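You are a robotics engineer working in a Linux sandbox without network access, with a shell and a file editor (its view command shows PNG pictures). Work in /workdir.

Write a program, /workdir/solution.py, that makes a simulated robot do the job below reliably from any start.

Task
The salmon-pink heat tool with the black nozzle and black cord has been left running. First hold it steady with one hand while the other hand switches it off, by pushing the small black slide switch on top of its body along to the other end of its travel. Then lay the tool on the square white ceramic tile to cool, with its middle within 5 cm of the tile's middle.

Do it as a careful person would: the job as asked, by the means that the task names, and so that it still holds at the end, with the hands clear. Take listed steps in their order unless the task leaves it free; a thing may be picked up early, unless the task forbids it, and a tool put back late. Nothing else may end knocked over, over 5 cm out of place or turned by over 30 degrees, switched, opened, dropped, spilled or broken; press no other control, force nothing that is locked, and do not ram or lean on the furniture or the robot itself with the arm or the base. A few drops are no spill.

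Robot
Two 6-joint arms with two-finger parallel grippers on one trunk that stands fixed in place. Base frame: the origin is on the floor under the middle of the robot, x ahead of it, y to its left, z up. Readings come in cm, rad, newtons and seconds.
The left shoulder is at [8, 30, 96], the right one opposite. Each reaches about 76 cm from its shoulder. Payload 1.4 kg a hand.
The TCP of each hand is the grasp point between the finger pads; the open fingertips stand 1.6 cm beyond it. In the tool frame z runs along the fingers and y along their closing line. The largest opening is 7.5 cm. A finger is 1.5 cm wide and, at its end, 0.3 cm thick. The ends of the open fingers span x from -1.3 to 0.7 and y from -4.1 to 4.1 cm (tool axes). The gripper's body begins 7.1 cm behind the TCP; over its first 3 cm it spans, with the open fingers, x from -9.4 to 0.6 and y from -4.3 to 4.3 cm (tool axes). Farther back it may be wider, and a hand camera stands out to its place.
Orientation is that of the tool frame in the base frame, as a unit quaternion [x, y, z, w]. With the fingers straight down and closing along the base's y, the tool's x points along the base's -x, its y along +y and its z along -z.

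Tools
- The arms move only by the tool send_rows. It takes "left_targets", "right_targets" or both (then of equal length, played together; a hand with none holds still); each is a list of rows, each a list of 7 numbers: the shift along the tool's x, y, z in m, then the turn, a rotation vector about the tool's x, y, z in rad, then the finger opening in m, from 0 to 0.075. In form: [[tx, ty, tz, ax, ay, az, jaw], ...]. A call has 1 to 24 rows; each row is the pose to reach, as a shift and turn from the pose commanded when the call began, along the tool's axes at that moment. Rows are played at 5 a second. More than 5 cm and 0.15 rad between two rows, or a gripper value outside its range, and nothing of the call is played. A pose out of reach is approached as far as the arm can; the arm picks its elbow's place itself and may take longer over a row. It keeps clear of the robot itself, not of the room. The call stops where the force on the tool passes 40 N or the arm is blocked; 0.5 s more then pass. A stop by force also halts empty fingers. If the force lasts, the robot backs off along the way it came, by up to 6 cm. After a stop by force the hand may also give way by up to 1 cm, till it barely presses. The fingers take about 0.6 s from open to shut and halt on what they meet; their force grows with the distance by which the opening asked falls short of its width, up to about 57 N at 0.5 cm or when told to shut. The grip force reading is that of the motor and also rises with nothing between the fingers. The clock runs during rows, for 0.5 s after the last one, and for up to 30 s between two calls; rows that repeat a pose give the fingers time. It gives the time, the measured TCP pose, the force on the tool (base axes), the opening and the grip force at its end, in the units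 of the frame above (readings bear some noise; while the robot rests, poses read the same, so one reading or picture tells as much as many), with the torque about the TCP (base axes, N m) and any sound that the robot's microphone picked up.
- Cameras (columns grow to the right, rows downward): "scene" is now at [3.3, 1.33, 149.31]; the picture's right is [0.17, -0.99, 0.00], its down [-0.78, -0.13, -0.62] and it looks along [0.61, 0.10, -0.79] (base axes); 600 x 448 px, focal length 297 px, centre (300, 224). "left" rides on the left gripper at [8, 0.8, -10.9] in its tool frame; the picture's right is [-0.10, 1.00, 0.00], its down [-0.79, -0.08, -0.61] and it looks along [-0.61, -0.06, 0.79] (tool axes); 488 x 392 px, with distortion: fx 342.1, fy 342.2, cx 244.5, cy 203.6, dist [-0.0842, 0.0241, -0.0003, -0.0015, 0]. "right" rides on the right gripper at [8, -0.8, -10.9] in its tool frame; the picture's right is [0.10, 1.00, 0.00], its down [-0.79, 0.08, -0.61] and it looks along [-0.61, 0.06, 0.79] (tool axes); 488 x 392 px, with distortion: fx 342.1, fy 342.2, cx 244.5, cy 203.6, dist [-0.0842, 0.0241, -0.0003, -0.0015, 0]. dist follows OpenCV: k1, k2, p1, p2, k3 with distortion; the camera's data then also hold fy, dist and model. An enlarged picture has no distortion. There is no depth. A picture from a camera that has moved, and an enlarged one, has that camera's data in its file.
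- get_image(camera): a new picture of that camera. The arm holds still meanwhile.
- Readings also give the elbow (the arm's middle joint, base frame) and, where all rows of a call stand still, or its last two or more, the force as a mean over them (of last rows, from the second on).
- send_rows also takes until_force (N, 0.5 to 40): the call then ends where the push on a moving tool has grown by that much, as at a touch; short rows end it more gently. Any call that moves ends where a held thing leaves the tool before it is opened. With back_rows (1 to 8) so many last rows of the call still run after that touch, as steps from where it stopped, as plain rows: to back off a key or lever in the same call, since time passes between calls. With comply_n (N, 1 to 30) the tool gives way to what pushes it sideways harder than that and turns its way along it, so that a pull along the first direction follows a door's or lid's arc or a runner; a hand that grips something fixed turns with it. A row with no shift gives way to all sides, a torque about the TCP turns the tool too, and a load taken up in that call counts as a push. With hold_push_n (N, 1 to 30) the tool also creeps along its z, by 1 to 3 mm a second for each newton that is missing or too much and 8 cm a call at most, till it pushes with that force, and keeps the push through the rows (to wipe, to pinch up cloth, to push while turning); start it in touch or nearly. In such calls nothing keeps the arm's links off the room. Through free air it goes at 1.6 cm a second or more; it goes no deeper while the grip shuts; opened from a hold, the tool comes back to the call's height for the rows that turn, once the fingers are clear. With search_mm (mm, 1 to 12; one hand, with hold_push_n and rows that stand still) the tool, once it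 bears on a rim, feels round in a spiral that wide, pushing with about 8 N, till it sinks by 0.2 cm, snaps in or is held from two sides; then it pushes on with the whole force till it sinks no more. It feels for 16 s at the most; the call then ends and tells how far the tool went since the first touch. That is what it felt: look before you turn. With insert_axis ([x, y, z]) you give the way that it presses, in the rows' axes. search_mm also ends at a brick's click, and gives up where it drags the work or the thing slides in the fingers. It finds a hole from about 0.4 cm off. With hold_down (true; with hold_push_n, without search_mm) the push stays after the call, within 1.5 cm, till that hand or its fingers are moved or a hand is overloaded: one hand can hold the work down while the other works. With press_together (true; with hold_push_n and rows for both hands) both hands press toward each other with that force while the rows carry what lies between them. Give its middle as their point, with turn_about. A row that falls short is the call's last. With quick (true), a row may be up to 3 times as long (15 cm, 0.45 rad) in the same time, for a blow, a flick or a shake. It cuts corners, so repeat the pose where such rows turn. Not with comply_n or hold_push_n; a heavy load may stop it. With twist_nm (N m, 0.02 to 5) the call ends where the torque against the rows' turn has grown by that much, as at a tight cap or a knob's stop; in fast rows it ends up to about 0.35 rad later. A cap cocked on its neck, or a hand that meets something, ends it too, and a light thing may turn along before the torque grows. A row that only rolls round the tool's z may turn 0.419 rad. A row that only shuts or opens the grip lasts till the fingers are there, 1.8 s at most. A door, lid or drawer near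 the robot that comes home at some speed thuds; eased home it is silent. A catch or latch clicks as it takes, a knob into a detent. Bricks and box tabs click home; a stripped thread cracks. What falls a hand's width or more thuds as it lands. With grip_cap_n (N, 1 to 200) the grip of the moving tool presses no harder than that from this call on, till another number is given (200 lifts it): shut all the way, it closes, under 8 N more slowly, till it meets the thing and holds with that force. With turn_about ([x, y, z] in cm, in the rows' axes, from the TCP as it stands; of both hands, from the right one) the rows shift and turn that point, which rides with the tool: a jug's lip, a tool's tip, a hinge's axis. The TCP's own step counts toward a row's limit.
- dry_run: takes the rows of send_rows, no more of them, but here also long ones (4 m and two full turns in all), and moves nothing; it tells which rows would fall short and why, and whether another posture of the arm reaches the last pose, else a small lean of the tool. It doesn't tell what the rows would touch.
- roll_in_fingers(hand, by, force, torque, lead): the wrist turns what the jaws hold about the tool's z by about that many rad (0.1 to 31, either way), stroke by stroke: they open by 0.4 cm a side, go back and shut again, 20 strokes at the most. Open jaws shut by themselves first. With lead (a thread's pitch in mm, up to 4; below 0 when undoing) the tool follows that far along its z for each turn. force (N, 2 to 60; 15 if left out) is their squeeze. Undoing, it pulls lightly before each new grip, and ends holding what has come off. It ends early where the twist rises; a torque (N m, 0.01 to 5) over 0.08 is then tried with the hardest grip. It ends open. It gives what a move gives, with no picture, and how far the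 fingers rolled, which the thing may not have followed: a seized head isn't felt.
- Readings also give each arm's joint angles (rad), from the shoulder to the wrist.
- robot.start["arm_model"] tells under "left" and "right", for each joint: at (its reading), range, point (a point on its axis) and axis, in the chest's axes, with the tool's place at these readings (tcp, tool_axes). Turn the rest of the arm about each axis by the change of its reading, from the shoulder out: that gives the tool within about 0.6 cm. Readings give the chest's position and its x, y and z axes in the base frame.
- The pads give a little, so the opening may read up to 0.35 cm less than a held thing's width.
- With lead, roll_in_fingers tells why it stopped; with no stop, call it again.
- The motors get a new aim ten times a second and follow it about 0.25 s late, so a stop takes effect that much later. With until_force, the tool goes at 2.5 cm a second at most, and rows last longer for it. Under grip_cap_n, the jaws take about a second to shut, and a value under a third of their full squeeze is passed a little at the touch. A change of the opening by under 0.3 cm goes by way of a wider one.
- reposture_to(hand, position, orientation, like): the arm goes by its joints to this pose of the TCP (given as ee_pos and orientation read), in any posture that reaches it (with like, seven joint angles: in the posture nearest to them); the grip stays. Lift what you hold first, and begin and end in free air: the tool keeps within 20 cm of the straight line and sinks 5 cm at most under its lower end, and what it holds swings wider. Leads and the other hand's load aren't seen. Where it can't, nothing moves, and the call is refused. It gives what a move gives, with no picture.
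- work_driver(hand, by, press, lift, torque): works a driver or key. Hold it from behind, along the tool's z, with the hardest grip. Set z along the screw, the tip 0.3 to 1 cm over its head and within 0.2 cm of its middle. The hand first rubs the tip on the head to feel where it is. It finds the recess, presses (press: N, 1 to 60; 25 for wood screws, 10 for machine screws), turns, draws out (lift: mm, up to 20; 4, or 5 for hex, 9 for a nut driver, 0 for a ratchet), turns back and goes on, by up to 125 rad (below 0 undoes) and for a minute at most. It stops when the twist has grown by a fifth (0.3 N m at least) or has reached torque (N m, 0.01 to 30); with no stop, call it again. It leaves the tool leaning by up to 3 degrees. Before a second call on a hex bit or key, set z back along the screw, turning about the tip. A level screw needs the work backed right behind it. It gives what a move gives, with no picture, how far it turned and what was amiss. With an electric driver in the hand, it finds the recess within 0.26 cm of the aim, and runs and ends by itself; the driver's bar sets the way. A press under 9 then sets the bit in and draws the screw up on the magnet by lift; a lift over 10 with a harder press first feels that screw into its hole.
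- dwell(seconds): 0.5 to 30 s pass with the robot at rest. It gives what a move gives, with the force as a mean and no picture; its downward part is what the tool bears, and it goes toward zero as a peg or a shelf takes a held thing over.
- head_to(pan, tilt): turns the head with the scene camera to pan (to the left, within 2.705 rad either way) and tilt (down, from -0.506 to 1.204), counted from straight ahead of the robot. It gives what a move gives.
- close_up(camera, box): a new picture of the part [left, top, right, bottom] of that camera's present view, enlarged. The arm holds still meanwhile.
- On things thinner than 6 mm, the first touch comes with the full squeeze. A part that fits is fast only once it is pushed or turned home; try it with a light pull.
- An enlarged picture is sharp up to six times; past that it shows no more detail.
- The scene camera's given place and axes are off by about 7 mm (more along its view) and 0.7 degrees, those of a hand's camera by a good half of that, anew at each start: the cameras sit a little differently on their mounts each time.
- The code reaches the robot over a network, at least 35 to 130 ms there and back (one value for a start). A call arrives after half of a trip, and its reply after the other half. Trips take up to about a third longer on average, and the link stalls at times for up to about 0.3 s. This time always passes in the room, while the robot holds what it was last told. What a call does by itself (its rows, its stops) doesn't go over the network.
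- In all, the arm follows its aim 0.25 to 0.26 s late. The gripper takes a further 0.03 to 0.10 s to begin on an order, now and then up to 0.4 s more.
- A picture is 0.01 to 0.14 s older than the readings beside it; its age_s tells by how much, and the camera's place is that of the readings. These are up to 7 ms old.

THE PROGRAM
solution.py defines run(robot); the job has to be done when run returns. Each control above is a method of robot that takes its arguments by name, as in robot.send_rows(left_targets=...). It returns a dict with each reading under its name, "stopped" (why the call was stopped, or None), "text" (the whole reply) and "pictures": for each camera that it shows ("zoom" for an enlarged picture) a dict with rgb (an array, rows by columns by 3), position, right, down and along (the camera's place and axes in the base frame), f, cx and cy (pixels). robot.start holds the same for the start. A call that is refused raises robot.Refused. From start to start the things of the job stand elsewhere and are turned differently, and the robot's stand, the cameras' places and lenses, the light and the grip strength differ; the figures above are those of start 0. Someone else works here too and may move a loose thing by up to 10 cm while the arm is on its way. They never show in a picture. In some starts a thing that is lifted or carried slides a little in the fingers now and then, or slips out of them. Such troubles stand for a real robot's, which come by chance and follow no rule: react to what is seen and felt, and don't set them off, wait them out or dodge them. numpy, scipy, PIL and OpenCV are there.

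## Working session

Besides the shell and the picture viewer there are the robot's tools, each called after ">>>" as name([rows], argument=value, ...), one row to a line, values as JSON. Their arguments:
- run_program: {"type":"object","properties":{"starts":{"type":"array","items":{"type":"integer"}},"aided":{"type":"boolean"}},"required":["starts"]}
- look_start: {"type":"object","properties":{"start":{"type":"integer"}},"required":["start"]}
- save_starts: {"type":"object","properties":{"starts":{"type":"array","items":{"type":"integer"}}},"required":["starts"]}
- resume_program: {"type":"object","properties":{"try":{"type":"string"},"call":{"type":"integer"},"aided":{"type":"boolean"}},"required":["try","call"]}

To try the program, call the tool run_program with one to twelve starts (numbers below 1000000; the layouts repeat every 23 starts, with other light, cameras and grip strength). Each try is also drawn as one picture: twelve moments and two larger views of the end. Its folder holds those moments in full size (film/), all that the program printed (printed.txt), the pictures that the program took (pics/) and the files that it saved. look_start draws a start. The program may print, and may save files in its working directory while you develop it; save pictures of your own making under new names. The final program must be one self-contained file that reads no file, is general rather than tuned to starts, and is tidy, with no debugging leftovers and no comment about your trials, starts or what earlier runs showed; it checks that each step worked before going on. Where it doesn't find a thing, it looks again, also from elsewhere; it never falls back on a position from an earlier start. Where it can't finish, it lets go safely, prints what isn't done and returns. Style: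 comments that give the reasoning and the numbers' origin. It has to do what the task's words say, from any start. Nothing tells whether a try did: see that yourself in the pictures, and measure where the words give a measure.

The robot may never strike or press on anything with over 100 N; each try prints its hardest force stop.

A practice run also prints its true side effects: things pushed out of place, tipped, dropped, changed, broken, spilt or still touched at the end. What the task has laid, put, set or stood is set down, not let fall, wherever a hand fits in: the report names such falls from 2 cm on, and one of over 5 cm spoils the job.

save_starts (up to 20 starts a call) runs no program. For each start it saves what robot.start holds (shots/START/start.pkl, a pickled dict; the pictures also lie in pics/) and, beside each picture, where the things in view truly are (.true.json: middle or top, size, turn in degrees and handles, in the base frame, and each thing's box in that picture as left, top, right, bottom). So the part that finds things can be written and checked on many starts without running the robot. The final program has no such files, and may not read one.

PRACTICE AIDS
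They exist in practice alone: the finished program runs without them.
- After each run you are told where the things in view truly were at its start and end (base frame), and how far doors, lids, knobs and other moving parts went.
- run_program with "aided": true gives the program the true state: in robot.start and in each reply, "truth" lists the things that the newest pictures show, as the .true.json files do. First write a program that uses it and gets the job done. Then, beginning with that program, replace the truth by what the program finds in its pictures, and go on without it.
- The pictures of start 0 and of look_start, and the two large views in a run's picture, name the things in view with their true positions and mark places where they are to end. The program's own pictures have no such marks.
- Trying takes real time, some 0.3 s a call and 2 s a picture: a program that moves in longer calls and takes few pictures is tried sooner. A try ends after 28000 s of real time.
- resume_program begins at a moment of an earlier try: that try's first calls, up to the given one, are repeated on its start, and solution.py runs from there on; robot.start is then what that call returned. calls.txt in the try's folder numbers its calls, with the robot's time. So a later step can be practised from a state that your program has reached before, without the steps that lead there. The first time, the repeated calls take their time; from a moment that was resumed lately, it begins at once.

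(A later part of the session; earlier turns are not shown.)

View /workdir/dev/m.png

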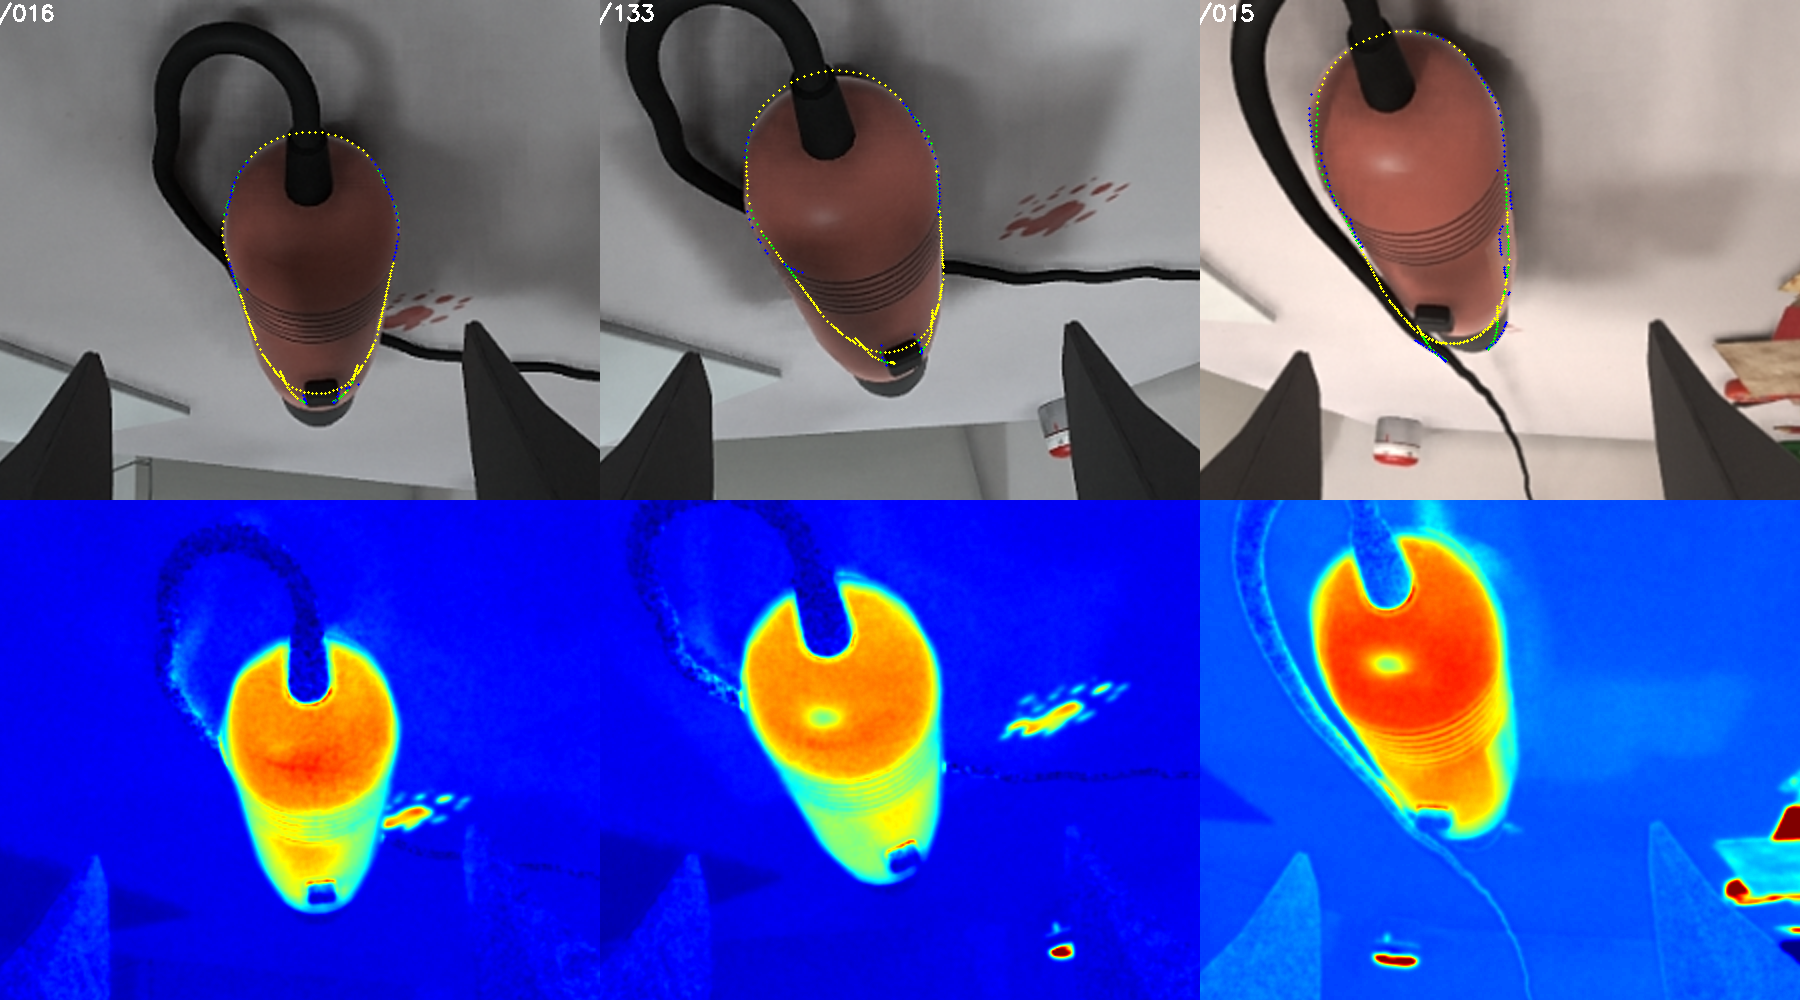

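```bash
cd /workdir; ls; ls runs; wc -l src/*; cat src/a_head.py; cat src/b_vision.py
```

```text
__pycache__
dev
pics
runs
shots
solution.py
src
src_v1
src_v2
src_v3
start0
003_start0
004_start17
005_start17
006_start0
006_start1
006_start10
006_start12
006_start14
006_start15
006_start16
006_start19
006_start22
006_start27
006_start6
006_start9
007_start1
007_start17
008_start0
008_start10
008_start14
008_start3
008_start4
008_start6
009_start16
010_start16
011_start0
011_start3
011_start4
012_start4
013_start13
013_start16
013_start4
014_start20
014_start23
014_start40
014_start8
015_start11
015_start14
015_start22
015_start6
  106 src/a_head.py
  354 src/b_vision.py
  195 src/c_arm.py
  310 src/d_plan.py
  309 src/e_job.py
 1274 total
"""Switch off the heat tool and lay it on the ceramic tile.

The left hand takes the tool by the rear of its barrel and holds it down on the table at a
place that both arms reach. The right hand slides the switch back with its shut fingertips.
The left hand then carries the tool to the tile. Where the tool lies so that its rear cannot
be taken, the left hand first turns it by its middle and sets it down again.

Lengths are in cm and angles in rad unless a name says otherwise. Poses are 4 x 4 matrices.
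The heat tool's frame has its origin at the tool's middle, x along its axis toward the cord
and z up.
"""
import itertools
from collections import namedtuple

import cv2
import numpy as np
from scipy.spatial.distance import cdist
from scipy.spatial.transform import Rotation

# ---------------------------------------------------------------- the things of the job

# Outline of the heat tool as (x, radius), measured in an enlarged side view.
BODY = np.array([(-4.0, 1.95), (-3.65, 2.08), (-2.0, 2.26), (-0.15, 2.4), (7.35, 2.4),
                 (8.85, 1.95), (9.55, 0.8)])
NOZZLE = np.array([(-9.15, 1.42), (-7.55, 1.72), (-4.0, 1.87)])
RADIUS = 2.4
HALF_LENGTH = 10.7
# The switch is a block on top of the barrel. Its middle travels 0.9 cm: it runs the tool
# at the nozzle's end of the travel and stops it at the cord's end.
SWITCH_BOX = ((-0.62, 0.62), (-0.5, 0.5), (2.55, 3.05))
SWITCH_ON, SWITCH_OFF = 1.0, 1.9
TILE_SIDE, TILE_THICKNESS = 15.0, 0.7
# The table's height only sets the plane in which the head camera searches. Every grasp
# and every set-down goes by what the hand's own camera and joints measure.
TABLE_Z = 76.0
# The part of the table that the arms reach, as x and y ranges.
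WORK_AREA = ((28.0, 88.0), (-35.0, 45.0))


class Setback(Exception):
    """A step did not work; the hands let go and the job is taken up from a fresh look."""


def cheapest(entries):
    """The (cost, thing) pair of least finite cost, or (infinity, None)."""
    return min([(np.inf, None), *entries], key=lambda entry: entry[0])


# ---------------------------------------------------------------- poses

def turn(x=0.0, y=0.0, z=0.0):
    """The pose that only turns, by this rotation vector."""
    pose = np.eye(4)
    pose[:3, :3] = cv2.Rodrigues(np.array([x, y, z], float))[0]
    return pose


def shift(x=0.0, y=0.0, z=0.0):
    pose = np.eye(4)
    pose[:3, 3] = x, y, z
    return pose


def apply(pose, points):
    return np.asarray(points, float) @ pose[:3, :3].T + pose[:3, 3]


def invert(pose):
    result = np.eye(4)
    result[:3, :3] = pose[:3, :3].T
    result[:3, 3] = -pose[:3, :3].T @ pose[:3, 3]
    return result


def rotation_vector(pose):
    return Rotation.from_matrix(pose[:3, :3]).as_rotvec()


def wrap(angle):
    return (angle + np.pi) % (2 * np.pi) - np.pi


def heading(pose):
    return np.arctan2(pose[1, 0], pose[0, 0])


def lying(x, y, z, yaw):
    """The pose of the heat tool lying level."""
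    return shift(x, y, z) @ turn(z=yaw)


def upright(pose):
    """The same axis and middle, rolled about the axis till z points up."""
    return shift(*pose[:3, 3]) @ turn(z=heading(pose)) @ turn(y=-np.arcsin(pose[2, 0]))


def levelled(pose, x=0.0):
    """The level pose that has the same heading and the same point at x on its axis."""
    return lying(*apply(pose, (x, 0, 0)), heading(pose)) @ shift(x=-x)


def distance(a, b):
    """The level distance between the origins of two poses."""
    return float(np.linalg.norm(a[:2, 3] - b[:2, 3]))


# ---------------------------------------------------------------- seeing

class View:
    """A picture with its camera. `offset` moves the camera to where it truly sits."""

    def __init__(self, picture, offset=(0.0, 0.0, 0.0)):
        self.origin = np.asarray(picture["position"], float) + offset
        self.axes = np.array([picture[key] for key in ("right", "down", "along")], float)
        self.f = picture["f"]
        self.matrix = np.array([[self.f, 0, picture["cx"]],
                                [0, picture.get("fy", self.f), picture["cy"]], [0, 0, 1]], float)
        self.dist = np.asarray(picture.get("dist", np.zeros(5)), float)
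        rgb = cv2.GaussianBlur(picture["rgb"].astype(np.float32), (0, 0), 0.7)
        red, green, blue = cv2.split(rgb + 2)
        self.height, self.width = red.shape
        self.value = rgb.max(axis=2)
        # Colour ratios stay the same in light and shade. The log of red over green is 0.5 to
        # 0.7 on the tool's body and under 0.2 on the table. Wood and orange have less blue.
        self.redness = np.log(red / green)
        blueness = np.log(blue / green)
        self.salmon = ((self.redness > 0.36) & (self.redness < 0.95) & (blueness > -0.3)
                       & (blueness < 0.08) & (red > 30)).astype(np.float32)
        self.red_excess = red - green
        self.table_value = float(np.percentile(self.value, 80))
        self.black = ((self.value < 0.45 * self.table_value)
                      & (self.redness < 0.3)).astype(np.float32)

    def local(self, points):
        return (np.asarray(points, float) - self.origin) @ self.axes.T

    def project(self, points):
        local = self.local(points)
        depth = np.maximum(local[..., 2], 1.0)
        # The lens's formula folds back far outside the picture, hence the clip.
        x, y = (np.clip(local[..., i] / depth, -1.6, 1.6) if self.dist.any()
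                else local[..., i] / depth for i in (0, 1))
        k1, k2, p1, p2, _ = self.dist
        r2 = x * x + y * y
        gain = 1 + k1 * r2 + k2 * r2 * r2
        x, y = (x * gain + 2 * p1 * x * y + p2 * (r2 + 2 * x * x),
                y * gain + 2 * p2 * x * y + p1 * (r2 + 2 * y * y))
        return np.stack([x, y], -1) * np.diag(self.matrix)[:2] + self.matrix[:2, 2]

    def rays(self, pixels):
        pixels = np.asarray(pixels, float).reshape(-1, 1, 2)
        flat = cv2.undistortPoints(pixels, self.matrix, self.dist)[:, 0]
        return np.column_stack([flat, np.ones(len(flat))]) @ self.axes

    def shows(self, pixels, border=2):
        return ((pixels > border) & (pixels < (self.width - 1 - border,
                                               self.height - 1 - border))).all(axis=-1)

    @staticmethod
    def sample(channel, pixels):
        return cv2.remap(channel, pixels.astype(np.float32), None, cv2.INTER_LINEAR,
                         borderMode=cv2.BORDER_REPLICATE)

    def from_above(self, channels, xs, ys, z):
        """The channels laid onto the level plane at z (rows along x), and where it is seen."""
        grid = np.stack(np.broadcast_arrays(xs[:, None], ys[None, :], z), -1)
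        pixels = self.project(grid)
        return [self.sample(channel, pixels) for channel in channels], self.shows(pixels)


def search_tool(view):
    """Rough poses of the lying tool, best first: a salmon bar with a black end, and no
    salmon around it. That tells it from the red cards and the paint stain."""
    cell = 0.5
    xs, ys = (np.arange(low, high, cell) for low, high in WORK_AREA)
    z = TABLE_Z + RADIUS
    (salmon, black), seen = view.from_above([view.salmon, view.black], xs, ys, z)
    salmon, black = salmon * seen, black * seen
    dx, dy = np.mgrid[-28:29, -28:29] * cell
    yaws = np.radians(np.arange(0, 360, 10))
    scores = []
    for yaw in yaws:
        along = dx * np.cos(yaw) + dy * np.sin(yaw)
        across = np.abs(dy * np.cos(yaw) - dx * np.sin(yaw))
        body = (along > -3.8) & (along < 9) & (across < 2)
        nozzle = (along > -8.8) & (along < -4.5) & (across < 1.4)
        around = (np.abs(along - 2.8) < 10) & (across < 5) & ((across > 3.4) | (along > 10.8)
                                                              | (along < -5.2))
        scores.append(cv2.filter2D(salmon, -1, body / body.sum() - around / around.sum())
                      + 0.3 * cv2.filter2D(black, -1, nozzle / nozzle.sum()))
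    scores = np.array(scores)
    poses = []
    while len(poses) < 3 and scores.max() > 0.55:
        k, i, j = np.unravel_index(scores.argmax(), scores.shape)
        poses.append(lying(xs[i], ys[j], z, yaws[k]))
        # The same place may come once more, with the tool the other way round.
        alike = np.abs(wrap(yaws - yaws[k])) < 2
        scores[alike, max(i - 16, 0):i + 16, max(j - 16, 0):j + 16] = 0
    return poses


def rings(profile, count=72):
    """Points on the rings of a body of revolution."""
    angles = np.linspace(0, 2 * np.pi, count, endpoint=False)
    return np.array([(x, r * np.cos(a), r * np.sin(a)) for x, r in profile for a in angles])


BODY_RINGS, NOZZLE_RINGS = rings(BODY), rings(NOZZLE)


def silhouette(view, pose, points):
    """Points about 0.25 cm apart on the outline of a convex part, each with its neighbour,
    in the tool's frame and in an order that keeps the part on one side."""
    local = view.local(apply(pose, points))
    flat = (local[:, :2] / np.maximum(local[:, 2:], 1.0)).astype(np.float32)
    hull = points[cv2.convexHull(flat * 1000, returnPoints=False)[:, 0]]
    chain = []
    for a, b in zip(hull, np.roll(hull, -1, axis=0)):
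        chain.extend(np.linspace(a, b, int(np.linalg.norm(b - a) / 0.25) + 1, endpoint=False))
    return np.array(chain), np.roll(chain, -1, axis=0)


SIDE, BORDER, NOZZLE_SIDE, UNDERSIDE = range(4)


def expected_edges(view, pose):
    """Where the picture should show edges: points in the tool's frame, their outward
    normals in the picture and their kind."""
    eye = apply(invert(pose), view.origin)
    body, body_next = silhouette(view, pose, BODY_RINGS)
    nozzle, nozzle_next = silhouette(view, pose, NOZZLE_RINGS)
    side = body[:, 0] > BODY[0, 0] + 0.01
    # The nozzle's underside melts into its shadow.
    free = ((nozzle[:, 0] > NOZZLE[0, 0] + 0.01) & (nozzle[:, 0] < NOZZLE[-1, 0] - 0.8)
            & (nozzle[:, 2] > -0.7))
    # The near half of the ring where salmon meets black fixes the place along the axis.
    angles = np.arctan2(eye[2], eye[1]) + np.linspace(-0.9, 0.9, 25)
    ring = np.column_stack([np.full(25, BODY[0, 0]), BODY[0, 1] * np.cos(angles),
                            BODY[0, 1] * np.sin(angles)])
    # From behind, at under 14 degrees to the axis, the barrel's bulge hides that ring.
    ring_seen = np.full(24, np.hypot(*eye[1:]) - RADIUS > 0.25 * (eye[0] - BODY[0, 0]))
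    points = np.vstack([body[side], ring[:-1][ring_seen], nozzle[free]])
    following = np.vstack([body_next[side], ring[1:][ring_seen], nozzle_next[free]])
    kinds = np.repeat([SIDE, BORDER, NOZZLE_SIDE], [side.sum(), ring_seen.sum(), free.sum()])
    inner = np.array([(3.0, 0, 0), (3.0, 0, 0), (-6.0, 0, 0)])[kinds]
    kinds[(kinds == SIDE) & (points[:, 2] < -0.9)] = UNDERSIDE
    pixels = view.project(apply(pose, points))
    tangents = view.project(apply(pose, following)) - pixels
    normals = tangents[:, ::-1] * (1, -1) / (np.linalg.norm(tangents, axis=1)[:, None] + 1e-9)
    normals *= np.sign(np.sum(normals * (pixels - view.project(apply(pose, inner))), 1))[:, None]
    return points, normals, kinds


def find_edges(view, pixels, normals, kinds, reach):
    """For each expected edge, how many pixels along its normal the picture shows it, and
    whether it shows it at all within `reach` pixels."""
    span, depth = int(reach) + 2, 4
    steps = np.arange(-span - depth, span + depth + 1)
    lines = pixels[:, None] + steps[None, :, None] * normals[:, None]
    excess, value, salmon = (view.sample(channel, lines)
                             for channel in (view.red_excess, view.value, view.salmon))

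    def both_sides(profile, near, far):
        columns = np.arange(depth, len(steps) - depth)
        return [np.mean([profile[:, columns + sign * k] for k in range(near, far + 1)], axis=0)
                for sign in (-1, 1)]

    excess_in, excess_out = both_sides(excess, 1, 2)
    sharp_in, sharp_out = both_sides(value, 1, 2)
    value_in, value_out = both_sides(value, 3, 4)
    salmon_in, salmon_out = both_sides(salmon, 2, 4)
    black_out = value_out < 0.55 * value_in
    leaves_salmon = (salmon_in > 0.6) & (salmon_out < 0.4)
    kind = kinds[:, None]
    # Black beside the barrel is a finger or the cord, which may hide the true outline.
    # Under the barrel it is just its shadow.
    fits = np.where(kind == NOZZLE_SIDE, (value_in < 0.6 * value_out) & (salmon_in < 0.4)
                    & (salmon_out < 0.4),
                    leaves_salmon & ((black_out == (kind == BORDER)) | (kind == UNDERSIDE)))
    fits &= view.shows(lines[:, depth:-depth], depth)
    strength = np.where(kind == NOZZLE_SIDE, sharp_out - sharp_in, excess_in - excess_out)
    peak = np.zeros_like(fits)
    peak[:, 1:-1] = (strength[:, 1:-1] >= strength[:, :-2]) & (strength[:, 1:-1] > strength[:, 2:])
    offsets = steps[depth:-depth]
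    merit = fits * peak * strength * np.exp(-0.5 * (offsets / reach) ** 2)
    best = np.clip(merit.argmax(axis=1), 1, len(offsets) - 2)
    rows = np.arange(len(best))
    left, middle, right = (strength[rows, best + k] for k in (-1, 0, 1))
    fraction = 0.5 * (right - left) / np.maximum(2 * middle - left - right, 1e-6)
    return offsets[best] + np.clip(fraction, -0.5, 0.5), merit.max(axis=1) > 3


def fit_tool(view, guess, height_spread, reach=2.5, yaw_spread=0.2):
    """The tool's pose, fitted to its outline from a guess up to `reach` cm off, or None.
    The known thickness gives the distance; the guess only settles what the picture leaves
    open, as when the tool is seen end-on."""
    def moved(change):
        return shift(*change[:3]) @ guess @ turn(0, change[3], change[4])

    spread = np.array([3.0, 3.0, height_spread, 0.07, yaw_spread])
    change = np.zeros(5)
    for search in [s for s in (2.5, 2.5, 1.5, 1.5, 0.8, 0.8, 0.4, 0.4, 0.25, 0.25) if s <= reach]:
        points, normals, kinds = expected_edges(view, moved(change))
        world = apply(moved(change), points)
        pixels = view.project(world)
        size = np.maximum(view.local(world)[:, 2], 1.0) / view.f
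        found, valid = find_edges(view, pixels, normals, kinds, max(search / np.median(size), 3))
        if valid.sum() < 20:
            return None
        slopes = np.column_stack([
            np.sum((view.project(apply(moved(change + 1e-3 * unit), points)) - pixels)
                   * normals, axis=1) * size / 1e-3 for unit in np.eye(5)])
        error, step = found * size, np.zeros(5)
        for _ in range(6):
            weights = valid / (1 + ((error - slopes @ step) / (0.25 * search)) ** 2) ** 2
            # Neighbouring points err alike, so each counts as if it were good to 0.2 cm only.
            weighted = slopes.T * weights / 0.2 ** 2
            step = np.linalg.solve(weighted @ slopes + np.diag(spread ** -2),
                                   weighted @ error - change / spread ** 2)
        change += step
    agree = valid & (np.abs(error - slopes @ step) < np.maximum(0.1, size))
    hidden = view.sample(view.black, (pixels - 0.3 / size[:, None] * normals)[None])[0] > 0.5
    in_sight = view.shows(pixels) & (kinds != NOZZLE_SIDE) & ~hidden
    if np.sum(agree & in_sight) < max(25, 0.35 * in_sight.sum()):
        return None
    return upright(moved(change))


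def barrel_mask(view, pose):
    mask = np.zeros(view.value.shape, np.uint8)
    outline = cv2.convexHull(np.round(view.project(apply(pose, BODY_RINGS))).astype(np.int32))
    return cv2.fillConvexPoly(mask, outline, 1) > 0


def mismatch(view, pose):
    """How ill the barrel at this pose covers the salmon patch, from 0 up: table that shows
    within it plus salmon that runs on beyond it. Dark fingers may hide any part."""
    barrel, salmon = barrel_mask(view, pose), view.salmon > 0
    if np.sum(barrel & salmon) < 0.25 * barrel.sum() + 20:
        return 1.0
    bare = barrel & (view.redness < 0.25) & (view.value > 0.55 * view.table_value)
    longer = barrel_mask(view, pose @ shift(x=-4)) | barrel_mask(view, pose @ shift(x=4))
    return float(bare.sum() + np.sum(salmon & longer & ~barrel)) / barrel.sum()


def locate_tool(view, guess, height_spread):
    """The tool's pose from a guess up to about 4 cm off, or None. The barrel's sides also fit
    when it is shifted along its axis, so several fits are made and the best cover wins."""
    fits = [fit_tool(view, guess @ shift(along, across), height_spread)
            for along, across in itertools.product((0, -2.5, 2.5), (0, -2.5, 2.5))]
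    ranked = [(mismatch(view, pose), pose) for pose in fits if pose is not None]
    # True fits leave under 0.05; a fit that is 2 cm off leaves 0.1 to 0.2.
    return cheapest(entry for entry in ranked if entry[0] < 0.1)[1]


def find_switch(view, pose):
    """The switch's place along the axis and its roll from the top, or None if it is hidden.
    A block is tried at each place; black on the salmon speaks for it, anything light against."""
    on_body = barrel_mask(view, pose)
    paint = on_body & (view.salmon > 0)
    if paint.sum() < 50:
        return None
    black = ((view.red_excess < 0.5 * np.median(view.red_excess[paint]))
             & (view.value < 0.8 * np.median(view.value[paint])))
    evidence = np.where(black, np.where(on_body, 1.0, 0.4), -1.0)
    block = np.array(list(itertools.product(*SWITCH_BOX)))

    def match(x, roll):
        corners = view.project(apply(pose @ turn(x=roll), block + (x, 0, 0)))
        if not view.shows(corners, 1).all():
            return -np.inf, 0.0
        low, high = np.floor(corners.min(axis=0)).astype(int), corners.max(axis=0).astype(int) + 2
        mask = np.zeros((high - low)[::-1], np.uint8)
        cv2.fillConvexPoly(mask, cv2.convexHull(((corners - low) * 16).astype(np.int32)), 1,
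                           shift=4)
        patch = evidence[low[1]:high[1], low[0]:high[0]][mask > 0]
        return patch.mean(), np.mean(patch > 0)

    # Only the side that faces the camera is searched: the black foot lies opposite the switch.
    eye = apply(invert(pose), view.origin)
    rolls = np.arctan2(-eye[1], eye[2]) + np.arange(-1.3, 1.31, 0.07)
    places = np.arange(SWITCH_ON - 0.6, SWITCH_OFF + 0.7, 0.2)
    x, roll = max(itertools.product(places, rolls), key=lambda p: match(*p)[0])
    fine = itertools.product(x + np.arange(-0.24, 0.25, 0.04), roll + np.arange(-0.1, 0.11, 0.02))
    x, roll = max(fine, key=lambda p: match(*p)[0])
    score, share = match(x, roll)
    return (float(x), float(roll)) if score > 0.25 and share > 0.7 else None


def find_tile(view, last_seen):
    """The tile's pose (its top's middle) or None. White on white, it shows by being about
    5 % less red than the table and by the dark line around it. Each side is judged by itself,
    so that the arm, the tool or the table's edge may spoil one of them. Within 2 cm of where
    it was last seen, less of it needs to show."""
    cell = 0.25
    middle = np.mean(WORK_AREA, axis=1)
    offsets = np.arange(-180, 181) * cell
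    z = TABLE_Z + TILE_THICKNESS
    (redness, light), seen = view.from_above([view.redness, np.log(view.value + 2)],
                                             middle[0] + offsets, middle[1] + offsets, z)
    white = seen & (light > np.log(0.4 * view.table_value)) & (redness < 0.3)
    x, y = (np.inf, np.inf) if last_seen is None else last_seen[:2, 3] - middle
    familiar = np.hypot(offsets[:, None] - x, offsets - y) < 2
    layers = np.dstack([redness, light, white, familiar]).astype(np.float32)
    half, length = int(TILE_SIDE / 2 / cell), int((TILE_SIDE - 1.5) / cell) | 1
    best = (0.0, None)
    for degrees in range(0, 90, 3):
        spin = cv2.getRotationMatrix2D((180, 180), degrees, 1)
        redness, light, white, familiar = cv2.split(cv2.warpAffine(layers, spin, (361, 361)))
        sides = []
        for axis, sign in itertools.product((0, 1), (1, -1)):
            def at(image, cm):
                return np.roll(image, -sign * round(cm / cell), axis)

            # Beyond the tile's edge the table is as light again; beyond the table's it is not.
            usable = ((at(white, -0.5) > 0.9) & (at(white, -1.5) > 0.9) & (at(white, 1.25) > 0.9)
                      & (np.abs(at(light, 1.5) - at(light, -1)) < 0.25))
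            tint = (at(redness, 1) + at(redness, 1.5) - at(redness, -0.5) - at(redness, -1)) / 2
            line = at(light, -0.5) - np.minimum(at(light, 0.25), at(light, 0.5))
            signs = 0.6 * np.clip(tint / 0.05, -1, 1) + 0.4 * np.clip(line / 0.1, -1, 1)
            edge = cv2.blur(usable * signs, (length, 1) if axis == 0 else (1, length))
            sides.append(np.roll(edge, -sign * half, axis))
        score = np.average(np.sort(sides, axis=0), 0, (1, 1.5, 1, 0.5)) + 0.1 * familiar
        row, column = np.unravel_index(score.argmax(), score.shape)
        if score[row, column] > best[0]:
            column_0, row_0 = cv2.invertAffineTransform(spin) @ (column, row, 1)
            place = middle + (np.array([row_0, column_0]) - 180) * cell
            best = (score[row, column], lying(*place, z, -np.radians(degrees)))
    # A tile in plain view scores 0.5 to 0.9; two of its sides alone, or anything else, up to 0.35.
    return best[1] if best[0] > 0.35 else None


# The corner of each open fingertip that is outermost in the hand's picture, in the hand's
# frame: from the gripper's given measures, rounded off by a millimetre.
FINGERTIPS = np.array([(0.65, -3.9, 1.5), (0.65, 3.9, 1.5)])


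def mount_error(view, hand):
    """How far the hand's camera sits from its given place, in the hand's frame, or None.
    The two open fingertips are a known length apart, which fixes all three directions."""
    tips = []
    for column, row in view.project(apply(hand, FINGERTIPS)).astype(int):
        left, top = column - 40, row - 40
        window = view.value[top:top + 90, left:left + 80]
        finger, ground = np.percentile(window[-12:], 10), np.median(window[:40])
        if ground < 2 * finger:
            return None
        _, labels = cv2.connectedComponents((window < 0.55 * finger + 0.45 * ground)
                                            .astype(np.uint8))
        rows, columns = np.nonzero(labels == 1 + np.bincount(labels[-1])[1:].argmax())
        tips.append((left + columns[rows < rows.min() + 4].mean(), top + rows.min()))
    first, second = view.rays(tips) @ hand[:3, :3]
    span = FINGERTIPS[1] - FINGERTIPS[0]
    ranges = np.linalg.lstsq(np.column_stack([-first, second]), span, rcond=None)[0]
    misfit = np.linalg.norm(ranges[1] * second - ranges[0] * first - span)
    camera = FINGERTIPS.mean(axis=0) - (ranges[0] * first + ranges[1] * second) / 2
    error = camera - apply(invert(hand), view.origin)
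    return error if misfit < 0.15 and np.linalg.norm(error) < 2.2 else None
```

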